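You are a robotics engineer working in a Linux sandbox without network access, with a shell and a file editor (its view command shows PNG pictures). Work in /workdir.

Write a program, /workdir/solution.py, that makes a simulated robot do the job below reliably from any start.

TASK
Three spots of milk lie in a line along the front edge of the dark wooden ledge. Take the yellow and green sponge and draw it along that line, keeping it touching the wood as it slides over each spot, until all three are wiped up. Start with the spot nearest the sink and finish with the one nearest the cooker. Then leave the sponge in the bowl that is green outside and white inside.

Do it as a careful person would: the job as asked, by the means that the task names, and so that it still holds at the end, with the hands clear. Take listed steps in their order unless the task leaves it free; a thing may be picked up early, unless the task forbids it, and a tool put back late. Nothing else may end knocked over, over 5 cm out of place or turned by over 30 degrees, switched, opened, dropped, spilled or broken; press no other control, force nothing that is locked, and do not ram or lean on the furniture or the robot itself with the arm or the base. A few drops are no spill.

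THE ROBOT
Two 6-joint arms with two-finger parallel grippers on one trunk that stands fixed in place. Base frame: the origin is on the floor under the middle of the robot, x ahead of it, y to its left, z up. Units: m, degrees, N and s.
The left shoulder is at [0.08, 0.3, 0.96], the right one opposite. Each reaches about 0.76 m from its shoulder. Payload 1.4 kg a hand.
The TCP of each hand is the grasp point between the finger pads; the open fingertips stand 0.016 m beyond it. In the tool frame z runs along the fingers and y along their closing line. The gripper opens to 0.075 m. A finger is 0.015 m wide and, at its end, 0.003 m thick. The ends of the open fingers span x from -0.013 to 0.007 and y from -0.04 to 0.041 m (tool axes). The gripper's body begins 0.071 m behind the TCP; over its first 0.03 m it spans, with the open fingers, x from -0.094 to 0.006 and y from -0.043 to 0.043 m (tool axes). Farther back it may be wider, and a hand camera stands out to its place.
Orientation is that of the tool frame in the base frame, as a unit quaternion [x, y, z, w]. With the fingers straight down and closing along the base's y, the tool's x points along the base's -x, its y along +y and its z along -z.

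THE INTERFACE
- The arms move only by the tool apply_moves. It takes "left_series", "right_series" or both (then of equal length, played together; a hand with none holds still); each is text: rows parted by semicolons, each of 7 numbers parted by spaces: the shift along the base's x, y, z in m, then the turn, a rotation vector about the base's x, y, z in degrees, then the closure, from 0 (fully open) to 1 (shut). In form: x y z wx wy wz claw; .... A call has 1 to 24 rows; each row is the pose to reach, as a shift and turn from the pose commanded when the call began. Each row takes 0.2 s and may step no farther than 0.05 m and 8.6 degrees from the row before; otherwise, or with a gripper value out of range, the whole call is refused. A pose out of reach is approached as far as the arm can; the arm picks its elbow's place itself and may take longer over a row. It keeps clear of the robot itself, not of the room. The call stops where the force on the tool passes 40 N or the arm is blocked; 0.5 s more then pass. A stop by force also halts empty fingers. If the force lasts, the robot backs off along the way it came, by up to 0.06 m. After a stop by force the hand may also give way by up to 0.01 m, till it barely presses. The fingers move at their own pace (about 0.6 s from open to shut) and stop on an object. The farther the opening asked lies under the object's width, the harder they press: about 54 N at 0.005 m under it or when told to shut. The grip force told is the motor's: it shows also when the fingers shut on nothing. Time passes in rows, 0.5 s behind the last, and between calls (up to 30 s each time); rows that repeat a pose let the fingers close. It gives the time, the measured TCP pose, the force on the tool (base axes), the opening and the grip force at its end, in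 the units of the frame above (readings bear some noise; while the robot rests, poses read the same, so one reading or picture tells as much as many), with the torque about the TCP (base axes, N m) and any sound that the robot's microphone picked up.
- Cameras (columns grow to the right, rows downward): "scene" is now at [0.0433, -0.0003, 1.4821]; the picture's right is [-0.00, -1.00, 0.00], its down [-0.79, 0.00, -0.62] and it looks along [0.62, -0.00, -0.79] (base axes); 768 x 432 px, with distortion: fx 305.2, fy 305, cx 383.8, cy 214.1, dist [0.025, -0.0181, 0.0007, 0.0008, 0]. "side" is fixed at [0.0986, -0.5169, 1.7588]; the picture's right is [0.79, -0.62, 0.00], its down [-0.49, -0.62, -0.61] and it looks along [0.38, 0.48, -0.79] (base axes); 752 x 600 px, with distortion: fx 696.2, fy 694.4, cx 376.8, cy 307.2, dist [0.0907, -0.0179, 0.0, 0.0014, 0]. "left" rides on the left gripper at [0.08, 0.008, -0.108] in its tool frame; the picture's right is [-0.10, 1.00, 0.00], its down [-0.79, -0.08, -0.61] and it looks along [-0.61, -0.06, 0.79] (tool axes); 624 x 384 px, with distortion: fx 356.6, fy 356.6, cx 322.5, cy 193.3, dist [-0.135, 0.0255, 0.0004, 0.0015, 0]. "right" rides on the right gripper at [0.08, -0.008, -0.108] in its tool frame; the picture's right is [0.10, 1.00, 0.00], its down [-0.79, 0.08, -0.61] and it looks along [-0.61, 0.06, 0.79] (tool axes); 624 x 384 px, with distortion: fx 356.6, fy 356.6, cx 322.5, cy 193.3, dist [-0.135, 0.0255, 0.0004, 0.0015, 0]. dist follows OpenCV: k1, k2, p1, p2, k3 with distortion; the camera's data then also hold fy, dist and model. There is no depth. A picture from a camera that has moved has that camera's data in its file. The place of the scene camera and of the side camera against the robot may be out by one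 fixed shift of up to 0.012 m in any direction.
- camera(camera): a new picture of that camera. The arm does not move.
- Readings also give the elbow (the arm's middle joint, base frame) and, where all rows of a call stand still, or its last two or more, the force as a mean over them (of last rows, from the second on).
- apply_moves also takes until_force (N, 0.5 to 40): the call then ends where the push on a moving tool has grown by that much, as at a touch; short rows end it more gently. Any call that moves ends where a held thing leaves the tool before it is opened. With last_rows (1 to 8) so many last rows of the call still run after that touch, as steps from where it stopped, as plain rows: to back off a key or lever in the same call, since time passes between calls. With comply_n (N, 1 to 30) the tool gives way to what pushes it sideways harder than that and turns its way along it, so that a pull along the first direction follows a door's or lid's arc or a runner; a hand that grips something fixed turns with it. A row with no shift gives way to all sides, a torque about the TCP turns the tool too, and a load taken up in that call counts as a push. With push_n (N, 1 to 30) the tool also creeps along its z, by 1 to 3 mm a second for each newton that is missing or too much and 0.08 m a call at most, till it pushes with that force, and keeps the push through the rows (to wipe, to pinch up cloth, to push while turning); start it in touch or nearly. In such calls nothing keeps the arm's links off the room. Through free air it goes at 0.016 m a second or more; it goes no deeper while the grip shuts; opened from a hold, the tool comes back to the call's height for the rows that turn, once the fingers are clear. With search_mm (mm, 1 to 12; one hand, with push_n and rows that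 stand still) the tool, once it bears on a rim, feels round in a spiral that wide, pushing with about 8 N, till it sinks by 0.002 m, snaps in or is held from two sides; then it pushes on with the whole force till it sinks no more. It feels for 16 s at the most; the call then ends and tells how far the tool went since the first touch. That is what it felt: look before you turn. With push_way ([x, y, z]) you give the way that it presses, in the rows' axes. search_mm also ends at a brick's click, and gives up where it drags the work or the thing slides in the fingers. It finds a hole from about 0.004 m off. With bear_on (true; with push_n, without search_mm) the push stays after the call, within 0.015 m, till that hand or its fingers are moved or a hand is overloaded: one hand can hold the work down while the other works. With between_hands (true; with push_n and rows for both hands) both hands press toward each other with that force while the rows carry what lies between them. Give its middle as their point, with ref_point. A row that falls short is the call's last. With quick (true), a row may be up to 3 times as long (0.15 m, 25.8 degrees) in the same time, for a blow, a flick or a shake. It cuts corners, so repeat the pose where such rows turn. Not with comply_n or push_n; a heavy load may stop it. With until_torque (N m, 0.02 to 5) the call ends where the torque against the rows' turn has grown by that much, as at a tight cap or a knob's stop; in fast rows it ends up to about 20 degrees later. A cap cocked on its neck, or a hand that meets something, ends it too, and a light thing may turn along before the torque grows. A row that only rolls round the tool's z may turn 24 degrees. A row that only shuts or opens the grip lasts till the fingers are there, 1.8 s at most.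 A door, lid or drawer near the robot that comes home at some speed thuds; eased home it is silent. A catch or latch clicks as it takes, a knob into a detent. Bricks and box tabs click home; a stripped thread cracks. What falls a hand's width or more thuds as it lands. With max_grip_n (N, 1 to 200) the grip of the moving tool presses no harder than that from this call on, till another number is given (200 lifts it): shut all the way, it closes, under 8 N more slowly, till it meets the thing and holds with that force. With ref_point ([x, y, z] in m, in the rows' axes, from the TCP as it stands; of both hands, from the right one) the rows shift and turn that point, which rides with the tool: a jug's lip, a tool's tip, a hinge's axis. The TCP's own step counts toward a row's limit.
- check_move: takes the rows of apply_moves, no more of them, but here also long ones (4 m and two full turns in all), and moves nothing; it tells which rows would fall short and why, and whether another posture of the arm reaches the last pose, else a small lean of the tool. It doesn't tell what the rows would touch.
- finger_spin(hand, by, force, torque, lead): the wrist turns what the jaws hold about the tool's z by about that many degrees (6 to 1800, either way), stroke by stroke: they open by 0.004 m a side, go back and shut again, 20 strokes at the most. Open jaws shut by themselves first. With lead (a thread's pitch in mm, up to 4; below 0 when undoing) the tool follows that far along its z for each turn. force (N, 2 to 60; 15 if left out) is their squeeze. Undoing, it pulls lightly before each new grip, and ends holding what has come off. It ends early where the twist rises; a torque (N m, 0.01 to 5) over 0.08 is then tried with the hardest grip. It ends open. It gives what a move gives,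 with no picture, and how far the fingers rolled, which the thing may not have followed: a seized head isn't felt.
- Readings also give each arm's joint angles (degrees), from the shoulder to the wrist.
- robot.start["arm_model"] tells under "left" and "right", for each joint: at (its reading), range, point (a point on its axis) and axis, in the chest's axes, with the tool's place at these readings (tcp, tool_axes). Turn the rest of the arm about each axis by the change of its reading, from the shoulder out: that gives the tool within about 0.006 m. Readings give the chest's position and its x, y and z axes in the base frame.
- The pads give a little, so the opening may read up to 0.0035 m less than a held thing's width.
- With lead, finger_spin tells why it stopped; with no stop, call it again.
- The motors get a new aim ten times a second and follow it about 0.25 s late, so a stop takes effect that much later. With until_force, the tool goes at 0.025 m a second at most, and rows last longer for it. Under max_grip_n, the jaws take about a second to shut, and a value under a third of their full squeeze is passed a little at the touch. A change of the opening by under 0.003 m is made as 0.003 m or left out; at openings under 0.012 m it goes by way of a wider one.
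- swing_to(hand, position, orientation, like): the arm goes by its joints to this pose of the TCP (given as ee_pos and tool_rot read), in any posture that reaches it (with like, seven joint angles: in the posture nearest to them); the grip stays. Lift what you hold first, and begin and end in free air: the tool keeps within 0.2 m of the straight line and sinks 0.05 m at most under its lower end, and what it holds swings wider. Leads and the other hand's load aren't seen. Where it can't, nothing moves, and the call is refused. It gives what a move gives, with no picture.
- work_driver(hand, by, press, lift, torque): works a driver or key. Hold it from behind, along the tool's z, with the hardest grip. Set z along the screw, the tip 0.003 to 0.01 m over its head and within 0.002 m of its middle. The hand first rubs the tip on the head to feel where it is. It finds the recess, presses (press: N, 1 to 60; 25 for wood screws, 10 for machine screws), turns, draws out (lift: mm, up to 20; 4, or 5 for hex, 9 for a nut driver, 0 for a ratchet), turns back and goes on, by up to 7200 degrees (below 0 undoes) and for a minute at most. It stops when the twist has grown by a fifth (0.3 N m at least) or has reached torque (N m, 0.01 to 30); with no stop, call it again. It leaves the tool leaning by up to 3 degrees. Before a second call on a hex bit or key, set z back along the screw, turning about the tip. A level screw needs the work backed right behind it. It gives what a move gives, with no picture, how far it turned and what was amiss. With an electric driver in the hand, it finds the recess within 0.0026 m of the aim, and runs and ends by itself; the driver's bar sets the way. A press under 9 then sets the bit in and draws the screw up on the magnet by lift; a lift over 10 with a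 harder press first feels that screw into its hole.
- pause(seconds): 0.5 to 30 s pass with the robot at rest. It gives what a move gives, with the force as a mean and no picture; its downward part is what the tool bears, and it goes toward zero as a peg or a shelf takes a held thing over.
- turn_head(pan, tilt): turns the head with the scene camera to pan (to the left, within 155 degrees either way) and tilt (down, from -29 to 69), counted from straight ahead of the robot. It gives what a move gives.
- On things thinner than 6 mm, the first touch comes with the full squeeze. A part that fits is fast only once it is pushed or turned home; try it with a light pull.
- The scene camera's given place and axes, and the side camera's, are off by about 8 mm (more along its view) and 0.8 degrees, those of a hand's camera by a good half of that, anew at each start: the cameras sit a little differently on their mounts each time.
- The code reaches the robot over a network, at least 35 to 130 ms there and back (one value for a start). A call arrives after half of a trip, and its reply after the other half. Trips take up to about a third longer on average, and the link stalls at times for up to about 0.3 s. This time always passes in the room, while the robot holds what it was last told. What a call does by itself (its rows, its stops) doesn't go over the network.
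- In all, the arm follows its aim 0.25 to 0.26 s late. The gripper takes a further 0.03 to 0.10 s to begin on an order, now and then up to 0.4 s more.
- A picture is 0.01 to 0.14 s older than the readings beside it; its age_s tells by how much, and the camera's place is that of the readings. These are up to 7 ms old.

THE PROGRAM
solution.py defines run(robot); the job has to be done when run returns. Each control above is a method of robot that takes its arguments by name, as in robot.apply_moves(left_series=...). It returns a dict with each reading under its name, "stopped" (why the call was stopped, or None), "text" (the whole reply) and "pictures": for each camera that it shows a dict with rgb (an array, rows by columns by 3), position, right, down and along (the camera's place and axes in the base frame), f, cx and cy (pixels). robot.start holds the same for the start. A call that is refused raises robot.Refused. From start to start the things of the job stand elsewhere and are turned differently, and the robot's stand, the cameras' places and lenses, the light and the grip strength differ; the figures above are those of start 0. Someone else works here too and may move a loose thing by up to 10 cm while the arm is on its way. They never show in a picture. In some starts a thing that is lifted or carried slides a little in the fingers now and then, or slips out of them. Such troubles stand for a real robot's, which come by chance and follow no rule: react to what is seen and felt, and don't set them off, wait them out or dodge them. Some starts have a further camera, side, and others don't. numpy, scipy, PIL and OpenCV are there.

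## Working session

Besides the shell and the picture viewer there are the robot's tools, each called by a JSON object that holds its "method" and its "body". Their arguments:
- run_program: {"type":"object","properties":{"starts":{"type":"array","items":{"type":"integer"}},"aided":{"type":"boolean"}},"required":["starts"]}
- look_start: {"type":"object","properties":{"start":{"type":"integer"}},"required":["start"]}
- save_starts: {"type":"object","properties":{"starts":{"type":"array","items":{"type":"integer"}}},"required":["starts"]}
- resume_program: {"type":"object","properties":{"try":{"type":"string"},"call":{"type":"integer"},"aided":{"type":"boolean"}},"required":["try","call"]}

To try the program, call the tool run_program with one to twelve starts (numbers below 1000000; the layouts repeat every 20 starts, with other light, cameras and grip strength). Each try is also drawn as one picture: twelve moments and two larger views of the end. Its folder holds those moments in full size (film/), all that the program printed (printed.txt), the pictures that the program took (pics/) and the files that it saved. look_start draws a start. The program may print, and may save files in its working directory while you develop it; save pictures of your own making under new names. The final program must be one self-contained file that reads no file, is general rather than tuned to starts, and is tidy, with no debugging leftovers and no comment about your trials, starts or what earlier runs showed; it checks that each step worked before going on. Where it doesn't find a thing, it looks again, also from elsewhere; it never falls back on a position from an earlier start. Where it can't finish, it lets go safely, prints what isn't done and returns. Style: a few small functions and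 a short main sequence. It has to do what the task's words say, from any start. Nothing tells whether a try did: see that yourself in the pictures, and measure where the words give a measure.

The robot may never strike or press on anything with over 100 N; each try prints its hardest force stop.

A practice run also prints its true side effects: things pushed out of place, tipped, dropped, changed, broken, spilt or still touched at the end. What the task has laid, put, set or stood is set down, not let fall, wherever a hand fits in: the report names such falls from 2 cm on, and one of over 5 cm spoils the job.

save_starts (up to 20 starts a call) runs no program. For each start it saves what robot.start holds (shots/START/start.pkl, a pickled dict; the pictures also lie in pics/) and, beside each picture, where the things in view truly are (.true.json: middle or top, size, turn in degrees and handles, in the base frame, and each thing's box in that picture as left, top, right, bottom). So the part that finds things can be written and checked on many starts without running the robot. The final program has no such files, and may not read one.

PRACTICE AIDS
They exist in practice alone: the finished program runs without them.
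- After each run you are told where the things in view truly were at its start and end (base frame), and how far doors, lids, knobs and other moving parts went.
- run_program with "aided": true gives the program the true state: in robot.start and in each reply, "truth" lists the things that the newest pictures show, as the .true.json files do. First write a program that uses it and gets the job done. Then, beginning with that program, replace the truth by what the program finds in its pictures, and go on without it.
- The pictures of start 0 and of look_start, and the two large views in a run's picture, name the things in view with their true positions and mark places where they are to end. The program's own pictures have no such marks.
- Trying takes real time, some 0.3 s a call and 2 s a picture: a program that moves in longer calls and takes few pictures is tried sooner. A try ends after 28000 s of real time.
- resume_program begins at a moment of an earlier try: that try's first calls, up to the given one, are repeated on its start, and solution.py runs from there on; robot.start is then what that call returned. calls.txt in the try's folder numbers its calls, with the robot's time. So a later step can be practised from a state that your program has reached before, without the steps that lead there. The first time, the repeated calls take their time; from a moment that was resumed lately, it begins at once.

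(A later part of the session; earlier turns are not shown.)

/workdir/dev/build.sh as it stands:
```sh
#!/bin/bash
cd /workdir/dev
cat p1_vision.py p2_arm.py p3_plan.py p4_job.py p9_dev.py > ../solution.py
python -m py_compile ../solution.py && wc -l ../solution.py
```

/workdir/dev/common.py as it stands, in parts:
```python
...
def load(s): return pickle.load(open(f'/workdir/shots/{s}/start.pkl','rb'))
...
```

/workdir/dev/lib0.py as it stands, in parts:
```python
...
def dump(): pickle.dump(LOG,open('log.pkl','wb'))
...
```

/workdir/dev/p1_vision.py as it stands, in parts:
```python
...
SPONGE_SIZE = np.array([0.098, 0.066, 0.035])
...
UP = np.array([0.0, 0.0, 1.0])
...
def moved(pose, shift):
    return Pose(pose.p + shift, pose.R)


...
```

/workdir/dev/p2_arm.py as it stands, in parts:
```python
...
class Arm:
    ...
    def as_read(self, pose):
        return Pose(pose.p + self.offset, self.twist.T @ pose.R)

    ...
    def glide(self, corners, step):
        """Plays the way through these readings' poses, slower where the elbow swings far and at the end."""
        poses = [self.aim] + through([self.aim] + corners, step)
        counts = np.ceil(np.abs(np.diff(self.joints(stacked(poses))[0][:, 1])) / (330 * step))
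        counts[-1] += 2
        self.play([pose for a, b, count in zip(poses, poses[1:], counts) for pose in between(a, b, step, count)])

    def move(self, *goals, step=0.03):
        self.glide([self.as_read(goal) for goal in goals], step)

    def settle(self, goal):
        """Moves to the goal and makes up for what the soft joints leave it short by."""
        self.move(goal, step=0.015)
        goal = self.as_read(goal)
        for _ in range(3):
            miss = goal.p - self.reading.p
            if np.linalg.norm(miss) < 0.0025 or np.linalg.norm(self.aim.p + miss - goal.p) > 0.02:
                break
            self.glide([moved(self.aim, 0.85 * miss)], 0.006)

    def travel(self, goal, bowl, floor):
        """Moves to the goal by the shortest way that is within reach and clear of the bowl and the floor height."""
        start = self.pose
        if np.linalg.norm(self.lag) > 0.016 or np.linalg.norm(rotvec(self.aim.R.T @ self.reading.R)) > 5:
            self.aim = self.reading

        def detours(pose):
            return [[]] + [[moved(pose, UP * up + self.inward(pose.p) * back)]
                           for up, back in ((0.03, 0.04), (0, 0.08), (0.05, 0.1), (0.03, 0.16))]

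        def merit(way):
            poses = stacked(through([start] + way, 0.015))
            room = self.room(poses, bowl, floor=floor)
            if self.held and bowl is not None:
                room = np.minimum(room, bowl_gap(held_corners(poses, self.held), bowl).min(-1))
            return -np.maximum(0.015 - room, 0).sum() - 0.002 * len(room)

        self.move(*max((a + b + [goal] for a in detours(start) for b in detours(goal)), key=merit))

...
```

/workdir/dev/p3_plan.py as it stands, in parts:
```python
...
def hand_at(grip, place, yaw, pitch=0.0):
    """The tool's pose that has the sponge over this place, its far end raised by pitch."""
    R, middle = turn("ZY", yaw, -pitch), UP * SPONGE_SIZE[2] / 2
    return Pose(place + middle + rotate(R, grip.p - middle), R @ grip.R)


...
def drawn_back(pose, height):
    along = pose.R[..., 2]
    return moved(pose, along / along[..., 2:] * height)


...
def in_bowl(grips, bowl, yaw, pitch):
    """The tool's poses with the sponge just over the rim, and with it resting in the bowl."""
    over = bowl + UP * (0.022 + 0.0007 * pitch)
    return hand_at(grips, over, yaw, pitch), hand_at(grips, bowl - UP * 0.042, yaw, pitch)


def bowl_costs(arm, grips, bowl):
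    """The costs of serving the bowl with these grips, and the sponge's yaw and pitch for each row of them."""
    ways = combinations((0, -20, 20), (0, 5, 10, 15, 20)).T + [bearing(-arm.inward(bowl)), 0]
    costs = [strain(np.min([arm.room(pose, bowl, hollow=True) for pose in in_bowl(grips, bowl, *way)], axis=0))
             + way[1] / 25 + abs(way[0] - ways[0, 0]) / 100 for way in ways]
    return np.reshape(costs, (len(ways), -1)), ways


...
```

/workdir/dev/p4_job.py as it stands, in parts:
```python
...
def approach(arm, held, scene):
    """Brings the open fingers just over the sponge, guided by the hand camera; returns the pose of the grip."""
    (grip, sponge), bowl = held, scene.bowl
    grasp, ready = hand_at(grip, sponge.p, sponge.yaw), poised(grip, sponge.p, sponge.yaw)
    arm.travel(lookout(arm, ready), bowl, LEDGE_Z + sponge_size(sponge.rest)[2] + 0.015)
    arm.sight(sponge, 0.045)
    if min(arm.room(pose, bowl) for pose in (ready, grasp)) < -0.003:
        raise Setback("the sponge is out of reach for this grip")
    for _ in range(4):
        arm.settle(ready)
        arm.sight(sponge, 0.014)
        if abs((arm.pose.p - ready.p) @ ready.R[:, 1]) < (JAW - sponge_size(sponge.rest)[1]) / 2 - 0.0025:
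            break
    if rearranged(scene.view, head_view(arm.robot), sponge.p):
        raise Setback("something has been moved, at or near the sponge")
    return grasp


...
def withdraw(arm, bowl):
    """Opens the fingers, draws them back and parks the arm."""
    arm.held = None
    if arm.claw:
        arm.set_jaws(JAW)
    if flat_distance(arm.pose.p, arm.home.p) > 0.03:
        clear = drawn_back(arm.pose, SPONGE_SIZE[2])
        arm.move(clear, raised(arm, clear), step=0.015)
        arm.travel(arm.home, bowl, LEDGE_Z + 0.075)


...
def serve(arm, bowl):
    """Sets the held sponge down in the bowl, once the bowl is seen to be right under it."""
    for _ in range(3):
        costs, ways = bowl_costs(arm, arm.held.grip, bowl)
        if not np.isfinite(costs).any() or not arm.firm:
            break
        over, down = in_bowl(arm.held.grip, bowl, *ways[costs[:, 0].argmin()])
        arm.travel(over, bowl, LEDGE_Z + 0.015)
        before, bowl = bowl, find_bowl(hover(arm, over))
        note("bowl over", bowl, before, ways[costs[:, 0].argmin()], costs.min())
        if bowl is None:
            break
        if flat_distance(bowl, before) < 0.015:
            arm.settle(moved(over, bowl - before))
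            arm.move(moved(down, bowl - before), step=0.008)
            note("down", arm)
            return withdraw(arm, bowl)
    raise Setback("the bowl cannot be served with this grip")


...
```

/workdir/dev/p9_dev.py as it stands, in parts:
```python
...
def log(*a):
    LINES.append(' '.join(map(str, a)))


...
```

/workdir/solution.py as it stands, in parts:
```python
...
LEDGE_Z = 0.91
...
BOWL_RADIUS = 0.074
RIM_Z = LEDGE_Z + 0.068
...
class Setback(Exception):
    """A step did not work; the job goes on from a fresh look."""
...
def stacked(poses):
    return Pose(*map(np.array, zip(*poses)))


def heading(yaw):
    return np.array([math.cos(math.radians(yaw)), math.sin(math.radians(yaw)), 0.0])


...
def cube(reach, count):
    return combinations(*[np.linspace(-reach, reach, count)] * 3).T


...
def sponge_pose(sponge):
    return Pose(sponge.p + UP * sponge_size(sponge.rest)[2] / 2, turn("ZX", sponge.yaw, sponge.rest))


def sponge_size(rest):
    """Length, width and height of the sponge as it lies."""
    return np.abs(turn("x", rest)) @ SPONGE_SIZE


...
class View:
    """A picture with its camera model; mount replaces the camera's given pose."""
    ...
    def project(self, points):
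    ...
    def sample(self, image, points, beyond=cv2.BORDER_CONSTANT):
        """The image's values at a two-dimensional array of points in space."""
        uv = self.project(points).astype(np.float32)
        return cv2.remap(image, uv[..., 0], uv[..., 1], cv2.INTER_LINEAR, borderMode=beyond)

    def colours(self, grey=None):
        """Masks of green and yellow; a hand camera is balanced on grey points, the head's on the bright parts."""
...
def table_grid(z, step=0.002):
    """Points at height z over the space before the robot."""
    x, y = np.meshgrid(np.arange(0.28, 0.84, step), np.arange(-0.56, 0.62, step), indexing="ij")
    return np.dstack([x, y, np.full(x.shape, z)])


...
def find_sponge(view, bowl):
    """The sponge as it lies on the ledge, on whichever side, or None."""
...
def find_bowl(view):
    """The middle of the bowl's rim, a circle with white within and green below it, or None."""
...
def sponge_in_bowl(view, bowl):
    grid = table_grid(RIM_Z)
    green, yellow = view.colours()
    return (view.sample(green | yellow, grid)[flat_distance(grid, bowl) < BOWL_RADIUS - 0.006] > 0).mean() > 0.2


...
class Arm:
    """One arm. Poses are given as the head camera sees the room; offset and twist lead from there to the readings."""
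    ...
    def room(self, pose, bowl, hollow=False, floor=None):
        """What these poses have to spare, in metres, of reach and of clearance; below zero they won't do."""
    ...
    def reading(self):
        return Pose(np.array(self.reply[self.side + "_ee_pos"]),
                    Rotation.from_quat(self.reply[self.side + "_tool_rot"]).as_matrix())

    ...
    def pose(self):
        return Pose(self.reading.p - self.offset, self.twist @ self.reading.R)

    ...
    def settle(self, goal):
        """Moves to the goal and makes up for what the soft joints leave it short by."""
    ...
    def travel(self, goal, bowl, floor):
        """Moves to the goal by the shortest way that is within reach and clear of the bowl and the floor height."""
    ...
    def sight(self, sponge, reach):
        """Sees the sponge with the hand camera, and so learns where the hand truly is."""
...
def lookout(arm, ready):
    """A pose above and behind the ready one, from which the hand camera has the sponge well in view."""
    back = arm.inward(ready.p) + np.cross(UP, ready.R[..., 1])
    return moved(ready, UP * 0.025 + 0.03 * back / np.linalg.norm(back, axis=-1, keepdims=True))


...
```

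```bash
cd /workdir/dev
python - <<'EOF'
s=open('p4_job.py').read()
old=s[s.index("    arm.travel(lookout(arm, ready), bowl"):s.index("    for _ in range(4):\n        arm.settle(ready)")]
new='''    arm.travel(lookout(arm, ready), bowl, LEDGE_Z + sponge_size(sponge.rest)[2] + 0.015)
    planned = arm.room(stacked([ready, grasp]), bowl).min()
    arm.sight(sponge, 0.045)
    if arm.room(stacked([ready, grasp]), bowl).min() < min(planned - 0.004, 0.008):
        raise Setback("the sponge is too far for this grip")
'''
s=s.replace(old,new)
open('p4_job.py','w').write(s)
EOF
cat > x_bowl.py <<'EOF'


_move = Arm.play


def watch_play(self, poses, *a):
    near = self.side == "right" and WATCH[0]
    if near and len(poses) > 5:
        for k in range(0, len(poses), 4):
            watch_play(self, poses[k:k + 4], *a)
        return
    _move(self, poses, *a)
    if near:
        self.robot.camera(camera="scene")
        if self.reading.p[0] < 0.58:
            WATCH[0] = False


WATCH = [False]
Arm.play = watch_play
_hover = hover


def hover(*a):
    view = _hover(*a)
    WATCH[0] = True
    return view
EOF
./build.sh; cat x_bowl.py >> ../solution.py
```

```text
1117 ../solution.py
```

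{"method": "run_program", "body": {"starts": [1010,70], "aided": true}}

```text
start 1010: the program ran to its end; ended at 147 s after 118 calls; force stops 0; side effects: none; picture: runs/024_start1010/film.png
truly, at the start (base frame, m): sponge middle [0.495, -0.034, 0.926]; cereal bowl middle [0.668, -0.113, 0.944], turned -10.0 degrees
truly, at the end (base frame, m): sponge middle [0.659, -0.124, 0.951]; cereal bowl middle [0.66, -0.121, 0.944], turned -10.0 degrees
truly, parts that move: salt canister spout turns from 0 (shut) to 60 (open) degrees: -0 at the start, -0 to -0 on the way, -0 at the end; seasoning jar flip lid turns from 0 (shut) to 150 (open) degrees: -0 at the start, -0 to -0 on the way, -0 at the end

start 70: the program ran to its end; ended at 163 s after 117 calls; force stops 0; side effects: none; picture: runs/024_start70/film.png
truly, at the start (base frame, m): sponge middle [0.495, -0.034, 0.926]; cereal bowl middle [0.668, -0.113, 0.944], turned -10.0 degrees
truly, at the end (base frame, m): sponge middle [0.658, -0.124, 0.95]; cereal bowl middle [0.659, -0.122, 0.944], turned -9.0 degrees
truly, parts that move: salt canister spout turns from 0 (shut) to 60 (open) degrees: -0 at the start, -0 to -0 on the way, -0 at the end; seasoning jar flip lid turns from 0 (shut) to 150 (open) degrees: -0 at the start, -0 to -0 on the way, -0 at the end
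Setback: the sponge is too far for this grip
```

```bash
cd /workdir/dev; for s in 1010 70; do echo == $s; awk '/bowl over/{f=1} f' ../runs/024_start$s/log.txt | head -26 | sed -e 's/^ *//' -e 's/ gf=.*//' | cut -c1-150; done; ls ../runs/024_start1010/pics | tail -30 | tr '\n' ' '
```

```text
== 1010
[ 121.7] bowl over [ 0.666 -0.114  0.978] [ 0.666 -0.114  0.978] [17.0542 20.    ] 2.124
#85 r rows=3 t=123.4 p=[0.6683, -0.1139, 1.0324] ang=[18.7 59.   2.2] F=[9.9, 2.9, 4.0] w=0.035
#86 pic 17 scene sponge [0.667, -0.114, 1.006] yaw 19 top 1.035 bowl [0.668, -0.113, 0.944]
#87 r rows=4 t=124.9 p=[0.6696, -0.116, 1.0494] ang=[18.8 60.3  2. ] F=[-2.7, -0.4, -2.0] w=0.035
#88 pic 18 scene sponge [0.669, -0.116, 1.024] yaw 19 top 1.054 bowl [0.668, -0.113, 0.944]
#89 r rows=4 t=126.3 p=[0.6675, -0.1169, 1.0319] ang=[18.8 58.7  2.1] F=[7.7, 3.3, 2.3] w=0.035
#90 pic 19 scene sponge [0.666, -0.117, 1.006] yaw 19 top 1.035 bowl [0.668, -0.113, 0.944]
#91 r rows=4 t=127.7 p=[0.6688, -0.1163, 1.0527] ang=[18.9 60.4  2.1] F=[-7.6, -1.2, -4.1] w=0.035
#92 pic 20 scene sponge [0.668, -0.117, 1.027] yaw 19 top 1.057 bowl [0.668, -0.113, 0.944]
#93 r rows=2 t=128.7 p=[0.668, -0.116, 1.0573] ang=[18.9 60.7  2. ] F=[-7.8, -1.4, -2.1] w=0.035
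#94 pic 21 scene sponge [0.668, -0.117, 1.032] yaw 19 top 1.062 bowl [0.668, -0.113, 0.944]
#95 r rows=4 t=130.2 p=[0.6687, -0.1159, 1.0282] ang=[18.8 58.7  2.1] F=[7.3, 1.8, 2.3] w=0.035
#96 pic 22 scene sponge [0.667, -0.117, 1.002] yaw 19 top 1.031 bowl [0.668, -0.113, 0.944]
#97 r rows=4 t=131.6 p=[0.6677, -0.1161, 0.9973] ang=[18.8 58.7  2.1] F=[8.2, 2.0, 2.0] w=0.035
#98 pic 23 scene sponge [0.667, -0.117, 0.971] yaw 19 top 1.0 bowl [0.668, -0.113, 0.944]
#99 r rows=4 t=133.0 p=[0.6725, -0.1145, 0.9771] ang=[18.9 60.4  2.1] F=[8.7, 1.7, 2.5] w=0.035
#100 pic 24 scene sponge [0.672, -0.115, 0.953] yaw 19 top 0.981 bowl [0.668, -0.113, 0.944]
#101 r rows=4 t=134.4 p=[0.6747, -0.1141, 0.9712] ang=[18.9 61.9  2. ] F=[5.4, 2.4, 2.8] w=0.035
#102 pic 25 scene sponge [0.674, -0.115, 0.949] yaw 19 top 0.976 bowl [0.668, -0.113, 0.944]
[ 134.4] down right pose=[ 0.6665 -0.114   0.9648] ang=[16.8 59.6 -0.2] lag=[6.2 1.8 6.6] F=[5.4, 2.4, 2.8] w=0.035
#103 r rows=1 t=135.4 p=[0.6748, -0.1121, 0.9718] ang=[19.2 62.4  2.2] F=[4.3, 2.5, 0.9] w=0.0749
#104 pic 26 scene sponge [0.668, -0.116, 0.952] yaw 24 top 0.976 bowl [0.662, -0.116, 0.945]
#105 r rows=4 t=136.9 p=[0.628, -0.126, 0.9906] ang=[19.  61.2  2.1] F=[10.4, 3.2, 0.7] w=0.075
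#106 pic 27 scene sponge [0.659, -0.124, 0.951] yaw 1 top 0.97 bowl [0.66, -0.121, 0.944]
#107 r rows=4 t=138.3 p=[0.5983, -0.1352, 1.0281] ang=[19.  62.4  2.1] F=[5.8, 1.8, 0.7] w=0.075
#108 pic 28 scene sponge [0.659, -0.124, 0.951] yaw 1 top 0.97 bowl [0.66, -0.121, 0.944]
== 70
[ 138.3] bowl over [ 0.646 -0.098  0.978] [ 0.644 -0.099  0.978] [18.9981 20.    ] 2.124
#88 r rows=3 t=140.2 p=[0.6672, -0.1156, 1.0369] ang=[19.  58.5  2.7] F=[1.3, 1.5, 0.9] w=0.0338
#89 pic 20 scene sponge [0.667, -0.115, 1.01] yaw 20 top 1.039 bowl [0.668, -0.113, 0.944]
#90 r rows=4 t=141.7 p=[0.6689, -0.1161, 1.0466] ang=[19.  59.7  2.7] F=[-7.8, -2.1, -3.3] w=0.0338
#91 pic 21 scene sponge [0.669, -0.115, 1.02] yaw 19 top 1.05 bowl [0.668, -0.113, 0.944]
#92 r rows=3 t=143.1 p=[0.669, -0.116, 1.0427] ang=[19.  59.4  2.6] F=[7.9, 3.0, 4.3] w=0.0338
#93 pic 22 scene sponge [0.668, -0.116, 1.014] yaw 20 top 1.044 bowl [0.668, -0.113, 0.944]
#94 r rows=4 t=144.7 p=[0.6691, -0.1158, 1.0038] ang=[19.  57.7  2.8] F=[8.4, 3.2, 1.5] w=0.0338
#95 pic 23 scene sponge [0.669, -0.116, 0.977] yaw 19 top 1.005 bowl [0.668, -0.113, 0.944]
#96 r rows=4 t=146.3 p=[0.6706, -0.1149, 0.9808] ang=[19.  59.   2.8] F=[11.4, 4.4, 1.7] w=0.0338
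#97 pic 24 scene sponge [0.671, -0.115, 0.955] yaw 19 top 0.983 bowl [0.668, -0.113, 0.944]
#98 r rows=4 t=147.9 p=[0.6742, -0.1139, 0.9715] ang=[19.1 60.8  2.6] F=[6.0, 1.9, 1.5] w=0.0338
#99 pic 25 scene sponge [0.674, -0.114, 0.948] yaw 19 top 0.975 bowl [0.668, -0.113, 0.944]
#100 r rows=1 t=148.9 p=[0.6742, -0.1137, 0.9705] ang=[19.2 61.2  2.6] F=[6.9, 2.6, 2.6] w=0.0338
#101 pic 26 scene sponge [0.675, -0.114, 0.947] yaw 19 top 0.974 bowl [0.668, -0.113, 0.944]
[ 148.9] down right pose=[ 0.6456 -0.0974  0.9655] ang=[19.1 59.6 -0. ] lag=[5.3 2.5 7.3] F=[6.9, 2.6, 2.6] w=0.0338
#102 r rows=1 t=150.1 p=[0.6734, -0.1124, 0.9695] ang=[19.4 61.2  2.6] F=[1.0, 1.1, -0.2] w=0.0748
#103 pic 27 scene sponge [0.667, -0.115, 0.953] yaw 24 top 0.978 bowl [0.661, -0.116, 0.945]
#104 r rows=4 t=151.7 p=[0.6281, -0.1271, 0.991] ang=[19.4 60.3  2.6] F=[10.0, 3.9, 1.8] w=0.0748
#105 pic 28 scene sponge [0.657, -0.124, 0.951] yaw 1 top 0.969 bowl [0.659, -0.122, 0.944]
#106 r rows=4 t=153.3 p=[0.5984, -0.1381, 1.0246] ang=[19.2 61.   2.6] F=[5.3, 1.3, 0.9] w=0.0748
#107 pic 29 scene sponge [0.658, -0.124, 0.95] yaw 1 top 0.969 bowl [0.659, -0.122, 0.944]
#108 r rows=2 t=154.5 p=[0.5923, -0.1398, 1.0319] ang=[19.2 61.1  2.6] F=[6.2, 2.4, 0.8] w=0.0748
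#109 pic 30 scene sponge [0.658, -0.124, 0.95] yaw 1 top 0.969 bowl [0.659, -0.122, 0.944]
#110 r rows=4 t=156.0 p=[0.518, -0.1911, 1.0552] ang=[15.  55.1  2.7] F=[4.0, 1.9, 1.7] w=0.0748
#111 pic 31 scene sponge [0.658, -0.124, 0.95] yaw 1 top 0.969 bowl [0.659, -0.122, 0.944]
099_scene.json 099_scene.png 101_scene.json 101_scene.png 103_scene.json 103_scene.png 105_scene.json 105_scene.png 107_scene.json 107_scene.png 109_scene.json 109_scene.png 111_scene.json 111_scene.png 113_scene.json 113_scene.png 115_scene.json 115_scene.png 117_scene.json 117_scene.png 119_scene.json 119_scene.png 121_scene.json 121_scene.png 123_scene.json 123_scene.png 125_scene.json 125_scene.png 131_scene.json 131_scene.png 
```

```bash
cd /workdir/dev; python - <<'EOF'
import pickle,cv2,numpy as np
L=pickle.load(open('../runs/024_start1010/log.pkl','rb'))[1:]
ims=[]
for k in (24,25,26,27,28):
    rgb=L[k][2]['pictures']['scene']['rgb']
    ims.append(cv2.resize(rgb[120:240,410:510],None,fx=3.2,fy=3.2,interpolation=cv2.INTER_CUBIC))
cv2.imwrite('v.png',np.hstack(ims)[...,::-1])
EOF
```

```text
(no output)
```

View /workdir/dev/v.png

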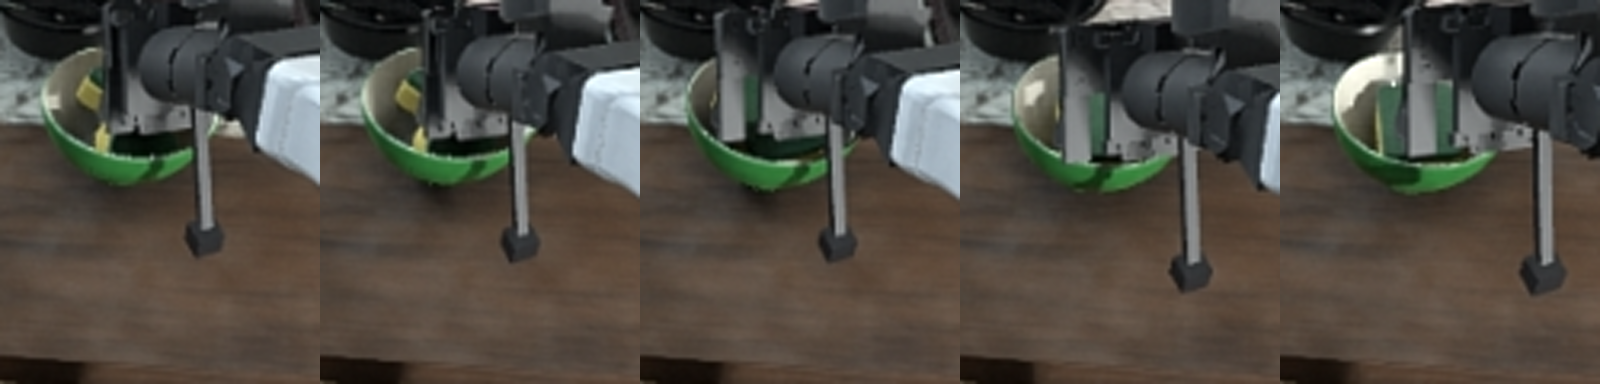

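```bash
cd /workdir/dev
python - <<'EOF'
s=open('p3_plan.py').read()
old=s[s.index("    over = bowl + UP * (0.022"):s.index("def bowl_costs")]
new='''    over, down = bowl + UP * (0.022 + 0.0007 * pitch), bowl - UP * (0.04 - 0.0004 * pitch)
    return hand_at(grips, over, yaw, pitch), hand_at(grips, down, yaw, pitch)


'''
s=s.replace(old,new)
open('p3_plan.py','w').write(s)
s=open('p4_job.py').read()
s=s.replace('''            arm.settle(moved(over, bowl - before))
            arm.move(moved(down, bowl - before), step=0.008)
''','''            arm.move(moved(over, bowl - before), moved(down, bowl - before), step=0.008)
''')
s=s.replace("clear = drawn_back(arm.pose, SPONGE_SIZE[2])","clear = moved(drawn_back(arm.pose, 0.02), UP * 0.017)")
open('p4_job.py','w').write(s)
s=open('p2_arm.py').read()
old=s[s.index("        goal = self.as_read(goal)\n        for _ in range(3):"):s.index("    def travel(")]
new='''        goal, gain, miss = self.as_read(goal), 0.85, np.zeros(3)
        for _ in range(3):
            earlier, miss = miss, goal.p - self.reading.p
            if np.linalg.norm(miss) < 0.0025 or np.linalg.norm(self.aim.p + miss - goal.p) > 0.02:
                break
            if miss @ earlier < 0:               # it overshot, as it does near full stretch
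                gain /= 2
            self.glide([moved(self.aim, gain * miss)], 0.006)

'''
s=s.replace(old,new)
open('p2_arm.py','w').write(s)
EOF
./build.sh
```

```text
1118 ../solution.py
```

{"method": "run_program", "body": {"starts": [90,1010,1015,70,56,50,78,1016], "aided": true}}

```text
start 90: the program ran to its end; ended at 208 s after 121 calls; force stops 0; side effects: none; picture: runs/025_start90/film.png
truly, at the start (base frame, m): sponge middle [0.495, -0.034, 0.926]; cereal bowl middle [0.668, -0.113, 0.944], turned -10.0 degrees
truly, at the end (base frame, m): sponge middle [0.672, -0.112, 0.951]; cereal bowl middle [0.667, -0.113, 0.944], turned -8.0 degrees
truly, parts that move: salt canister spout turns from 0 (shut) to 60 (open) degrees: -0 at the start, -0 to -0 on the way, -0 at the end; seasoning jar flip lid turns from 0 (shut) to 150 (open) degrees: -0 at the start, -0 to -0 on the way, -0 at the end
Setback: the sponge is too far for this grip
Setback: neither arm can get at the sponge
Setback: neither arm can get at the sponge
Setback: neither arm can get at the sponge
Setback: neither arm can get at the sponge
Setback: neither arm can get at the sponge
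Setback: neither arm can get at the sponge
Setback: neither arm can get at the sponge
Setback: neither arm can get at the sponge
Setback: neither arm can get at the sponge
Setback: neither arm can get at the sponge
Setback: neither arm can get at the sponge
Setback: neither arm can get at the sponge
Not done: the sponge is not in the bowl.

start 1010: the program ran to its end; ended at 194 s after 116 calls; force stops 0; side effects: none; picture: runs/025_start1010/film.png
truly, at the start (base frame, m): sponge middle [0.495, -0.034, 0.926]; cereal bowl middle [0.668, -0.113, 0.944], turned -10.0 degrees
truly, at the end (base frame, m): sponge middle [0.67, -0.117, 0.951]; cereal bowl middle [0.665, -0.117, 0.944], turned -5.0 degrees
truly, parts that move: salt canister spout turns from 0 (shut) to 60 (open) degrees: -0 at the start, -0 to -0 on the way, -0 at the end; seasoning jar flip lid turns from 0 (shut) to 150 (open) degrees: -0 at the start, -0 to -0 on the way, -0 at the end
Setback: neither arm can get at the sponge
Setback: neither arm can get at the sponge
Setback: neither arm can get at the sponge
Setback: neither arm can get at the sponge
Setback: neither arm can get at the sponge
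Setback: neither arm can get at the sponge
Setback: neither arm can get at the sponge
Setback: neither arm can get at the sponge
Setback: neither arm can get at the sponge
Setback: neither arm can get at the sponge
Setback: neither arm can get at the sponge
Setback: neither arm can get at the sponge
Setback: neither arm can get at the sponge
Not done: the sponge is not in the bowl.

start 1015: the program ran to its end; ended at 180 s after 113 calls; force stops 0; side effects: none; picture: runs/025_start1015/film.png
truly, at the start (base frame, m): sponge middle [0.517, 0.015, 0.926]; cereal bowl middle [0.59, -0.181, 0.944], turned 86.0 degrees; seasoning jar middle [0.693, 0.238, 0.973], turned -20.0 degrees; seasoning jar flip lid middle [0.693, 0.238, 1.04], turned to -0.0 degrees (shut 0.0, open 150.0); spinach leaf middle [0.722, -0.417, 0.979], turned 10.0 degrees
truly, at the end (base frame, m): sponge middle [0.592, -0.183, 0.951]; cereal bowl middle [0.59, -0.181, 0.944], turned 86.0 degrees; spinach leaf middle [0.722, -0.417, 0.979], turned 10.0 degrees; spinach leaf middle [0.729, -0.43, 0.98], turned -169.0 degrees; spinach leaf middle [0.73, -0.462, 0.974], turned -140.0 degrees; spinach leaf middle [0.735, -0.446, 0.968], turned 174.0 degrees
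truly, parts that move: seasoning jar flip lid turns from 0 (shut) to 150 (open) degrees: -0 at the start, -0 to -0 on the way, -0 at the end; salt canister spout turns from 0 (shut) to 60 (open) degrees: -0 at the start, -0 to -0 on the way, -0 at the end
Setback: the sponge is too far for this grip

start 70: the program ran to its end; ended at 152 s after 93 calls; force stops 0; side effects: none; picture: runs/025_start70/film.png
truly, at the start (base frame, m): sponge middle [0.495, -0.034, 0.926]; cereal bowl middle [0.668, -0.113, 0.944], turned -10.0 degrees
truly, at the end (base frame, m): sponge middle [0.672, -0.118, 0.951]; cereal bowl middle [0.666, -0.119, 0.944], turned -7.0 degrees
truly, parts that move: salt canister spout turns from 0 (shut) to 60 (open) degrees: -0 at the start, -0 to -0 on the way, -0 at the end; seasoning jar flip lid turns from 0 (shut) to 150 (open) degrees: -0 at the start, -0 to -0 on the way, -0 at the end
Setback: the sponge is too far for this grip

start 56: the program ran to its end; ended at 187 s after 119 calls; force stops 0; side effects: none; picture: runs/025_start56/film.png
truly, at the start (base frame, m): sponge middle [0.486, -0.133, 0.926]; cereal bowl middle [0.665, -0.276, 0.944], turned -81.0 degrees; spinach leaf middle [0.796, 0.272, 0.918], turned -69.0 degrees; seasoning jar middle [0.743, 0.088, 0.973], turned -20.0 degrees; seasoning jar flip lid middle [0.743, 0.088, 1.04], turned to -0.0 degrees (shut 0.0, open 150.0)
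truly, at the end (base frame, m): sponge middle [0.669, -0.279, 0.951]; cereal bowl middle [0.665, -0.276, 0.944], turned -81.0 degrees
truly, parts that move: seasoning jar flip lid turns from 0 (shut) to 150 (open) degrees: -0 at the start, -0 to -0 on the way, -0 at the end; salt canister spout turns from 0 (shut) to 60 (open) degrees: -0 at the start, -0 to -0 on the way, -0 at the end; egg carton lid turns from 0 (shut) to 165 (open) degrees: 6.9 at the start, 6.9 to 6.9 on the way, 6.9 at the end
Setback: the sponge is too far for this grip

start 50: the program ran to its end; ended at 149 s after 97 calls; force stops 0; side effects: none; picture: runs/025_start50/film.png
truly, at the start (base frame, m): sponge middle [0.495, -0.034, 0.926]; cereal bowl middle [0.668, -0.113, 0.944], turned -10.0 degrees
truly, at the end (base frame, m): sponge middle [0.671, -0.107, 0.951]; cereal bowl middle [0.668, -0.113, 0.944], turned -10.0 degrees
truly, parts that move: salt canister spout turns from 0 (shut) to 60 (open) degrees: -0 at the start, -0 to -0 on the way, -0 at the end; seasoning jar flip lid turns from 0 (shut) to 150 (open) degrees: -0 at the start, -0 to -0 on the way, -0 at the end
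Setback: the sponge is too far for this grip

start 78: the program ran to its end; ended at 158 s after 102 calls; force stops 0; side effects: none; picture: runs/025_start78/film.png
truly, at the start (base frame, m): sponge middle [0.51, -0.151, 0.926]; cereal bowl middle [0.678, -0.261, 0.944], turned 82.0 degrees
truly, at the end (base frame, m): sponge middle [0.684, -0.261, 0.951]; cereal bowl middle [0.678, -0.261, 0.944], turned 82.0 degrees
truly, parts that move: salt canister spout turns from 0 (shut) to 60 (open) degrees: -0 at the start, -0 to -0 on the way, -0 at the end; seasoning jar flip lid turns from 0 (shut) to 150 (open) degrees: -0 at the start, -0 to -0 on the way, -0 at the end

start 1016: the program ran to its end; ended at 173 s after 118 calls; force stops 0; side effects: none; picture: runs/025_start1016/film.png
truly, at the start (base frame, m): sponge middle [0.486, -0.133, 0.926]; cereal bowl middle [0.665, -0.276, 0.944], turned -81.0 degrees
truly, at the end (base frame, m): sponge middle [0.671, -0.278, 0.951]; cereal bowl middle [0.665, -0.276, 0.944], turned -81.0 degrees
truly, parts that move: salt canister spout turns from 0 (shut) to 60 (open) degrees: -0 at the start, -0 to -0 on the way, -0 at the end; seasoning jar flip lid turns from 0 (shut) to 150 (open) degrees: -0 at the start, -0 to -0 on the way, -0 at the end
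```

```bash
cd /workdir/dev; for s in 90 1010; do grep '\] scene' ../runs/025_start$s/log.txt | tail -13 | head -2 | cut -c1-170; done; python - <<'EOF'
import pickle,cv2,numpy as np,sys
sys.path.insert(0,'..')
import solution as S
ims=[]
for s in (90,1010):
    L=pickle.load(open(f'../runs/025_start{s}/log.pkl','rb'))[1:]
    v=S.View(L[-1][2]['pictures']['scene']);g,y=v.colours()
    b=S.find_bowl(v);sp=S.find_sponge(v,b);print(b,sp,S.SHARE,S.sponge_in_bowl(v,b))
    rgb=v.rgb.astype(np.uint8).copy();m=rgb//3;m[g>0]=(0,255,0);m[y>0]=(255,255,0)
    for u in v.project(b+S.BOWL_RADIUS*np.array([S.heading(a) for a in range(0,360,10)])): cv2.circle(m,tuple(np.round(u).astype(int)),0,(255,0,0))
    if sp:
        P=S.sponge_pose(sp)
        for u in v.project(P.p+S.cube(.5,2)*S.SPONGE_SIZE@P.R.T): cv2.circle(m,tuple(np.round(u).astype(int)),1,(255,0,255))
    ims.append(np.hstack([cv2.resize(i[60:240,380:640],None,fx=3,fy=3,interpolation=cv2.INTER_NEAREST) for i in (rgb,m)]))
cv2.imwrite('v.png',np.vstack(ims)[...,::-1])
EOF
```

```text
[ 152.8] scene sponge=Sponge(p=array([ 0.691 , -0.0981,  0.91  ]), yaw=17.312031251982624, rest=0) bowl=[ 0.689 -0.184  0.978] spots=[[0.514, 0.349], [0.517, 0.231], [0.5
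[ 157.2] scene sponge=Sponge(p=array([ 0.6915, -0.0979,  0.91  ]), yaw=17.12952365370373, rest=0) bowl=[ 0.689 -0.184  0.978] spots=[[0.514, 0.349], [0.517, 0.231], [0.51
[ 137.5] scene sponge=Sponge(p=array([ 0.698 , -0.1238,  0.91  ]), yaw=19.556567478095168, rest=0) bowl=[ 0.695 -0.208  0.978] spots=[[0.53, 0.334], [0.532, 0.214], [0.53
[ 142.1] scene sponge=Sponge(p=array([ 0.6975, -0.1241,  0.91  ]), yaw=19.287208547289886, rest=0) bowl=[ 0.695 -0.208  0.978] spots=[[0.53, 0.334], [0.532, 0.214], [0.53
[ 0.689 -0.184  0.978] Sponge(p=array([ 0.6916, -0.098 ,  0.91  ]), yaw=17.121002748170774, rest=0) [0.6714285714285714] False
[ 0.695 -0.208  0.978] Sponge(p=array([ 0.6978, -0.1239,  0.91  ]), yaw=19.495599231355964, rest=0) [0.6] False
```

View /workdir/dev/v.png

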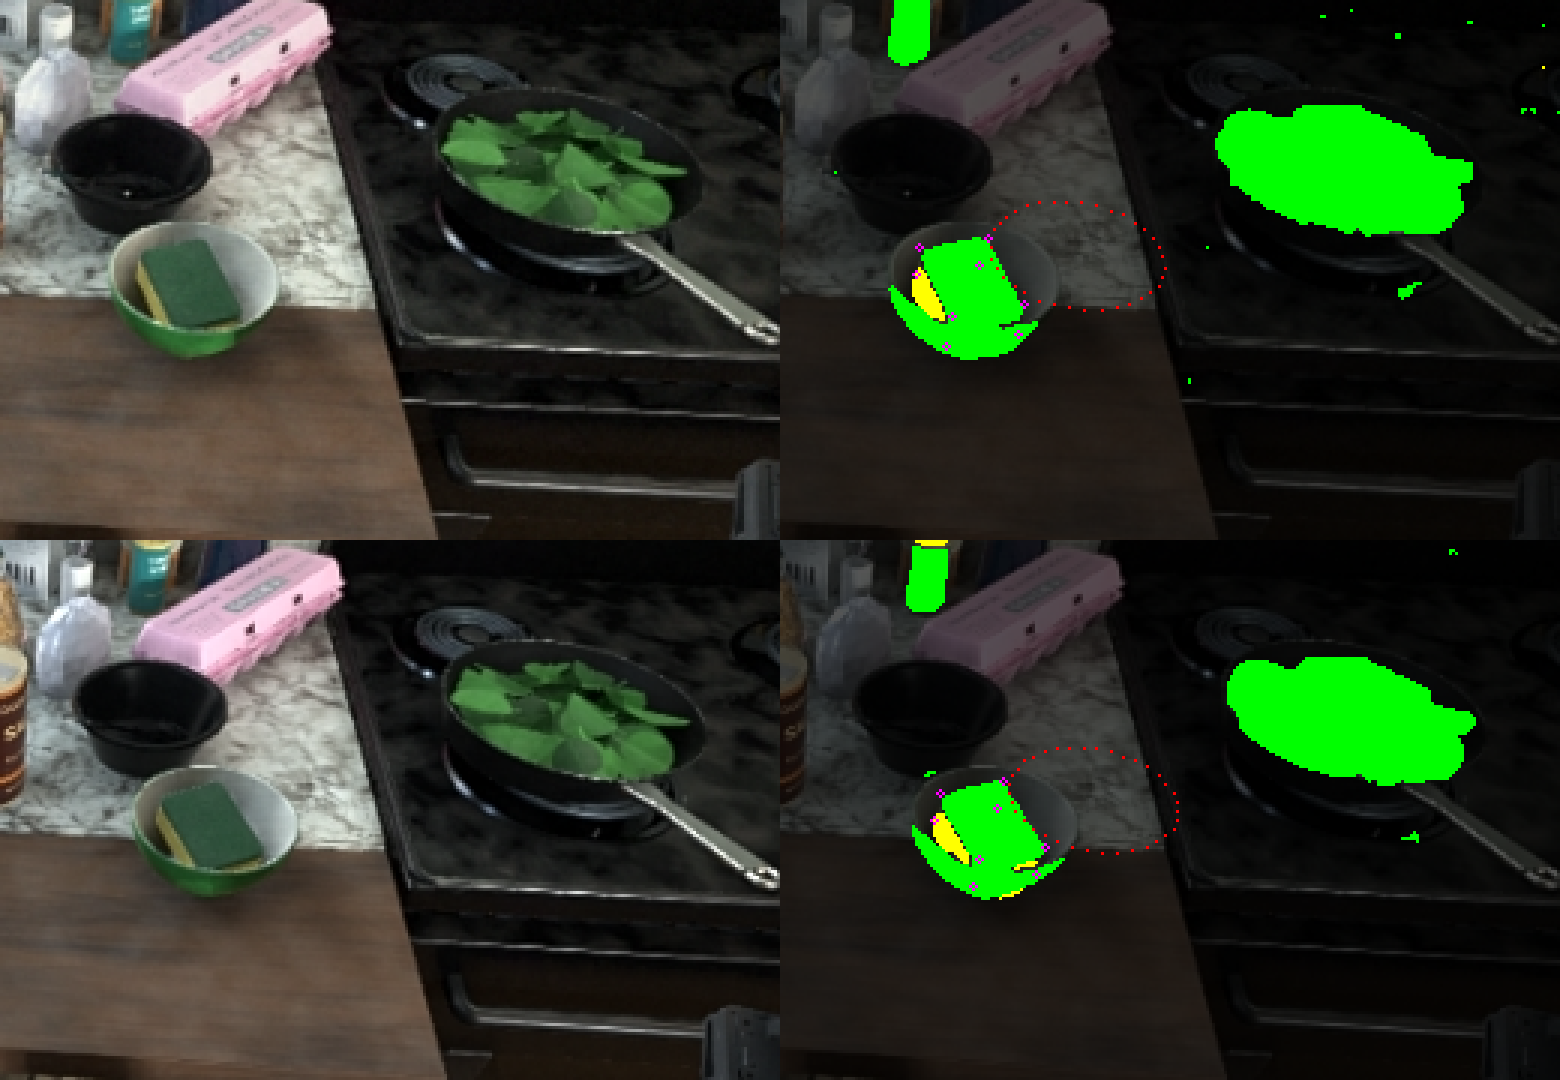

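```bash
cd /workdir/dev; nproc; cat > t38.py <<'EOF'
# dataset of scene pictures with the bowl's truth
import pickle,glob,numpy as np
D=[]
def add(tag,r):
    t={x['name']:x for x in r.get('truth') or []}
    if 'scene' in r['pictures'] and 'cereal bowl' in t:
        b=np.array(t['cereal bowl']['centre']);s=np.array(t['sponge']['centre']) if 'sponge' in t else None
        hand=np.linalg.norm((np.array(r['right_ee_pos'])-b)[:2])
        kind='hand' if hand<0.1 else 'full' if s is not None and np.linalg.norm((s-b)[:2])<0.04 else 'empty'
        if kind=='hand' and r['right_ee_pos'][2]<0.99: return
        D.append((tag,kind,b,r['pictures']['scene']))
for f in sorted(glob.glob('../runs/*/log.pkl')):
    L=pickle.load(open(f,'rb'));n=len(D)
    for i,e in enumerate(L[1:]):
        if e[1]=='scene': add(f'{f[8:-8]}#{i}',e[2])
    new=D[n:];del D[n:]
    for kind,most in (('empty',4),('hand',3),('full',1)):
        k=[d for d in new if d[1]==kind];D+=[k[i] for i in sorted(set(np.linspace(0,len(k)-1,most).astype(int)))] if k else []
pickle.dump(D,open('bowls.pkl','wb'));import collections;print(collections.Counter(d[1] for d in D))
EOF
python t38.py
cat > t39.py <<'EOF'
import pickle,sys,numpy as np,cv2
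from multiprocessing import Pool
sys.path.insert(0,'..')
from solution import *
D=pickle.load(open('bowls.pkl','rb'))
def terms(view):
    grid = table_grid(RIM_Z)
    green = view.colours()[0].astype(np.float32)
    light = np.log(view.rgb.min(2) + 10)
    white = ((view.rgb.min(2) > 0.75 * view.rgb.max(2)) & (view.rgb.min(2) > 60)).astype(np.float32)
    near = cv2.dilate(view.sample(green, grid), np.ones((41, 41), np.uint8), iterations=2) > 0
    centres = grid[::2, ::2][near[::2, ::2]][:32000]
    ways = np.array([heading(a) for a in range(0, 360, 6)])
    inner, outer = (centres[:, None] + ways * (BOWL_RADIUS + d) for d in (-0.004, 0.004))
    step = np.clip(view.sample(light, inner) - view.sample(light, outer), 0, 0.5) * 2 * view.sample(white, inner)
    crescent = step * view.sample(green, outer)
    eye = view.pose.p - centres
    facing = eye @ ways.T / np.linalg.norm(eye, axis=1, keepdims=True)
    edge = BOWL_RADIUS / np.sqrt(1 - facing ** 2)
    on, off = (view.sample(green, centres[:, None] + ways * r[..., None]) for r in ((edge + BOWL_RADIUS) / 2, edge + 0.006))
    wall = np.average(on * (1 - off), 1, facing > 0.3)
    T=np.c_[step.mean(1),crescent.mean(1),(crescent*(facing>0)).mean(1),wall]
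    keep=(T[:,0]+2*T[:,1]>0.2)|(wall>0.3)
    return centres[keep],T[keep]
def job(i): return terms(View(D[i][3]))
if __name__=='__main__':
    cv2.setNumThreads(1)
    with Pool(4) as p: R=p.map(job,range(len(D)))
    pickle.dump([(d[:3],r) for d,r in zip(D,R)],open('terms.pkl','wb'))
EOF
time python t39.py
```

```text
2Traceback (most recent call last):
  File "/workdir/dev/t38.py", line 15, in <module>
    if e[1]=='scene': add(f'{f[8:-8]}#{i}',e[2])
                      ~~~^^^^^^^^^^^^^^^^^^^^^^^
  File "/workdir/dev/t38.py", line 8, in add
    hand=np.linalg.norm((np.array(r['right_ee_pos'])-b)[:2])
                                  ~^^^^^^^^^^^^^^^^
KeyError: 'right_ee_pos'
Traceback (most recent call last):
  File "/workdir/dev/t39.py", line 5, in <module>
    D=pickle.load(open('bowls.pkl','rb'))
                  ~~~~^^^^^^^^^^^^^^^^^^
FileNotFoundError: [Errno 2] No such file or directory: 'bowls.pkl'

real	0m0.453s
user	0m0.603s
sys	0m0.028s
```

```bash
cd /workdir/dev; python - <<'EOF'
s=open('t38.py').read()
s=s.replace("hand=np.linalg.norm((np.array(r['right_ee_pos'])-b)[:2])","hand=np.linalg.norm((s-b)[:2]) if s is not None and s[2]>0.975 else 1")
s=s.replace("        if kind=='hand' and r['right_ee_pos'][2]<0.99: return\n","")
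s=s.replace("sorted(glob.glob('../runs/*/log.pkl')):","sorted(glob.glob('../runs/*/log.pkl')):\n    if '/024' in f: continue")
open('t38.py','w').write(s)
EOF
python t38.py; sed -i 's/Pool(4)/Pool(2)/' t39.py; time python t39.py
```

```text
Counter({'empty': 458, 'hand': 118, 'full': 108})
real	3m31.396s
user	5m58.459s
sys	0m53.986s
```

```bash
cd /workdir/dev; cat > t40.py <<'EOF'
import pickle,numpy as np
R=pickle.load(open('terms.pkl','rb'))
np.set_printoptions(precision=2,suppress=True,linewidth=200)
S={'old':lambda T:T[:,0]+2*T[:,1],'near':lambda T:T[:,0]+2*T[:,2],'wall.5':lambda T:T[:,0]+.5*T[:,3],'wall1':lambda T:T[:,0]+T[:,3],
   'near+wall.5':lambda T:T[:,0]+2*T[:,2]+.5*T[:,3],'near+wall1':lambda T:T[:,0]+2*T[:,2]+T[:,3]}
for name,f in S.items():
    print(name)
    for kind in ('empty','hand','full'):
        t,fl,tt,ft=[],[],[],[]
        for (tag,k,b),(c,T) in R:
            if k!=kind: continue
            d=np.linalg.norm((c-b)[:,:2],axis=1);s=f(T)
            a=np.where(d<0.035,s,-1);z=np.where(d>0.06,s,-1)
            t.append(a.max(initial=0));fl.append(z.max(initial=0));tt.append(T[a.argmax()]);ft.append(T[z.argmax()])
        t,fl=np.array(t),np.array(fl)
        print('  ',kind,'true',np.percentile(t,[0,2,50]),'false',np.percentile(fl,[50,98,100]),'margin',np.percentile(t-fl,[0,2,50]),'| true terms min',np.min(tt,0),'false max',np.max(ft,0))
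EOF
python t40.py
```

```text
old
   empty true [0.   0.   1.56] false [0.42 0.5  0.61] margin [-0.52 -0.42  1.15] | true terms min [0. 0. 0. 0.] false max [0.46 0.14 0.14 0.18]
   hand true [0.74 1.03 1.37] false [0.45 0.57 0.58] margin [0.3  0.53 0.92] | true terms min [0.4  0.17 0.17 0.63] false max [0.46 0.16 0.14 0.22]
   full true [0.58 0.63 1.01] false [0.46 0.65 0.67] margin [-0.06  0.15  0.51] | true terms min [0.3  0.09 0.08 0.41] false max [0.45 0.15 0.15 0.28]
near
   empty true [0.   0.   1.53] false [0.4  0.49 0.52] margin [-0.43 -0.4   1.12] | true terms min [0. 0. 0. 0.] false max [0.46 0.14 0.14 0.18]
   hand true [0.74 1.03 1.35] false [0.45 0.54 0.56] margin [0.3  0.56 0.91] | true terms min [0.4  0.17 0.17 0.63] false max [0.46 0.14 0.14 0.22]
   full true [0.57 0.59 0.92] false [0.46 0.65 0.67] margin [-0.1   0.08  0.46] | true terms min [0.27 0.09 0.08 0.41] false max [0.45 0.15 0.15 0.28]
wall.5
   empty true [0.   0.   1.27] false [0.36 0.45 0.47] margin [-0.4  -0.36  0.9 ] | true terms min [0. 0. 0. 0.] false max [0.47 0.11 0.11 0.68]
   hand true [0.75 0.88 1.1 ] false [0.38 0.45 0.48] margin [0.35 0.49 0.71] | true terms min [0.37 0.17 0.17 0.66] false max [0.46 0.08 0.08 0.43]
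   full true [0.68 0.74 0.98] false [0.38 0.48 0.49] margin [0.25 0.31 0.58] | true terms min [0.31 0.01 0.   0.55] false max [0.45 0.14 0.14 0.59]
wall1
   empty true [0.  0.  1.7] false [0.61 0.68 0.71] margin [-0.67 -0.62  1.11] | true terms min [0. 0. 0. 0.] false max [0.33 0.08 0.08 0.68]
   hand true [1.14 1.27 1.56] false [0.51 0.71 0.84] margin [0.52 0.75 1.05] | true terms min [0.37 0.17 0.17 0.66] false max [0.37 0.08 0.08 0.84]
   full true [1.02 1.07 1.45] false [0.62 0.69 0.71] margin [0.41 0.55 0.87] | true terms min [0.28 0.01 0.   0.55] false max [0.45 0.09 0.09 0.68]
near+wall.5
   empty true [0.   0.   1.97] false [0.45 0.56 0.59] margin [-0.5  -0.44  1.51] | true terms min [0. 0. 0. 0.] false max [0.46 0.14 0.14 0.68]
   hand true [1.1  1.45 1.8 ] false [0.48 0.6  0.61] margin [0.64 0.94 1.32] | true terms min [0.37 0.17 0.17 0.66] false max [0.46 0.14 0.14 0.37]
   full true [0.84 0.98 1.38] false [0.51 0.68 0.71] margin [0.13 0.43 0.87] | true terms min [0.27 0.04 0.04 0.48] false max [0.45 0.15 0.15 0.58]
near+wall1
   empty true [0.   0.   2.42] false [0.62 0.68 0.72] margin [-0.67 -0.62  1.79] | true terms min [0. 0. 0. 0.] false max [0.31 0.14 0.14 0.68]
   hand true [1.48 1.84 2.26] false [0.55 0.74 0.84] margin [0.86 1.28 1.7 ] | true terms min [0.37 0.17 0.17 0.77] false max [0.33 0.14 0.14 0.84]
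   full true [1.17 1.32 1.84] false [0.64 0.79 0.91] margin [0.42 0.6  1.17] | true terms min [0.27 0.01 0.01 0.55] false max [0.45 0.14 0.14 0.68]
```

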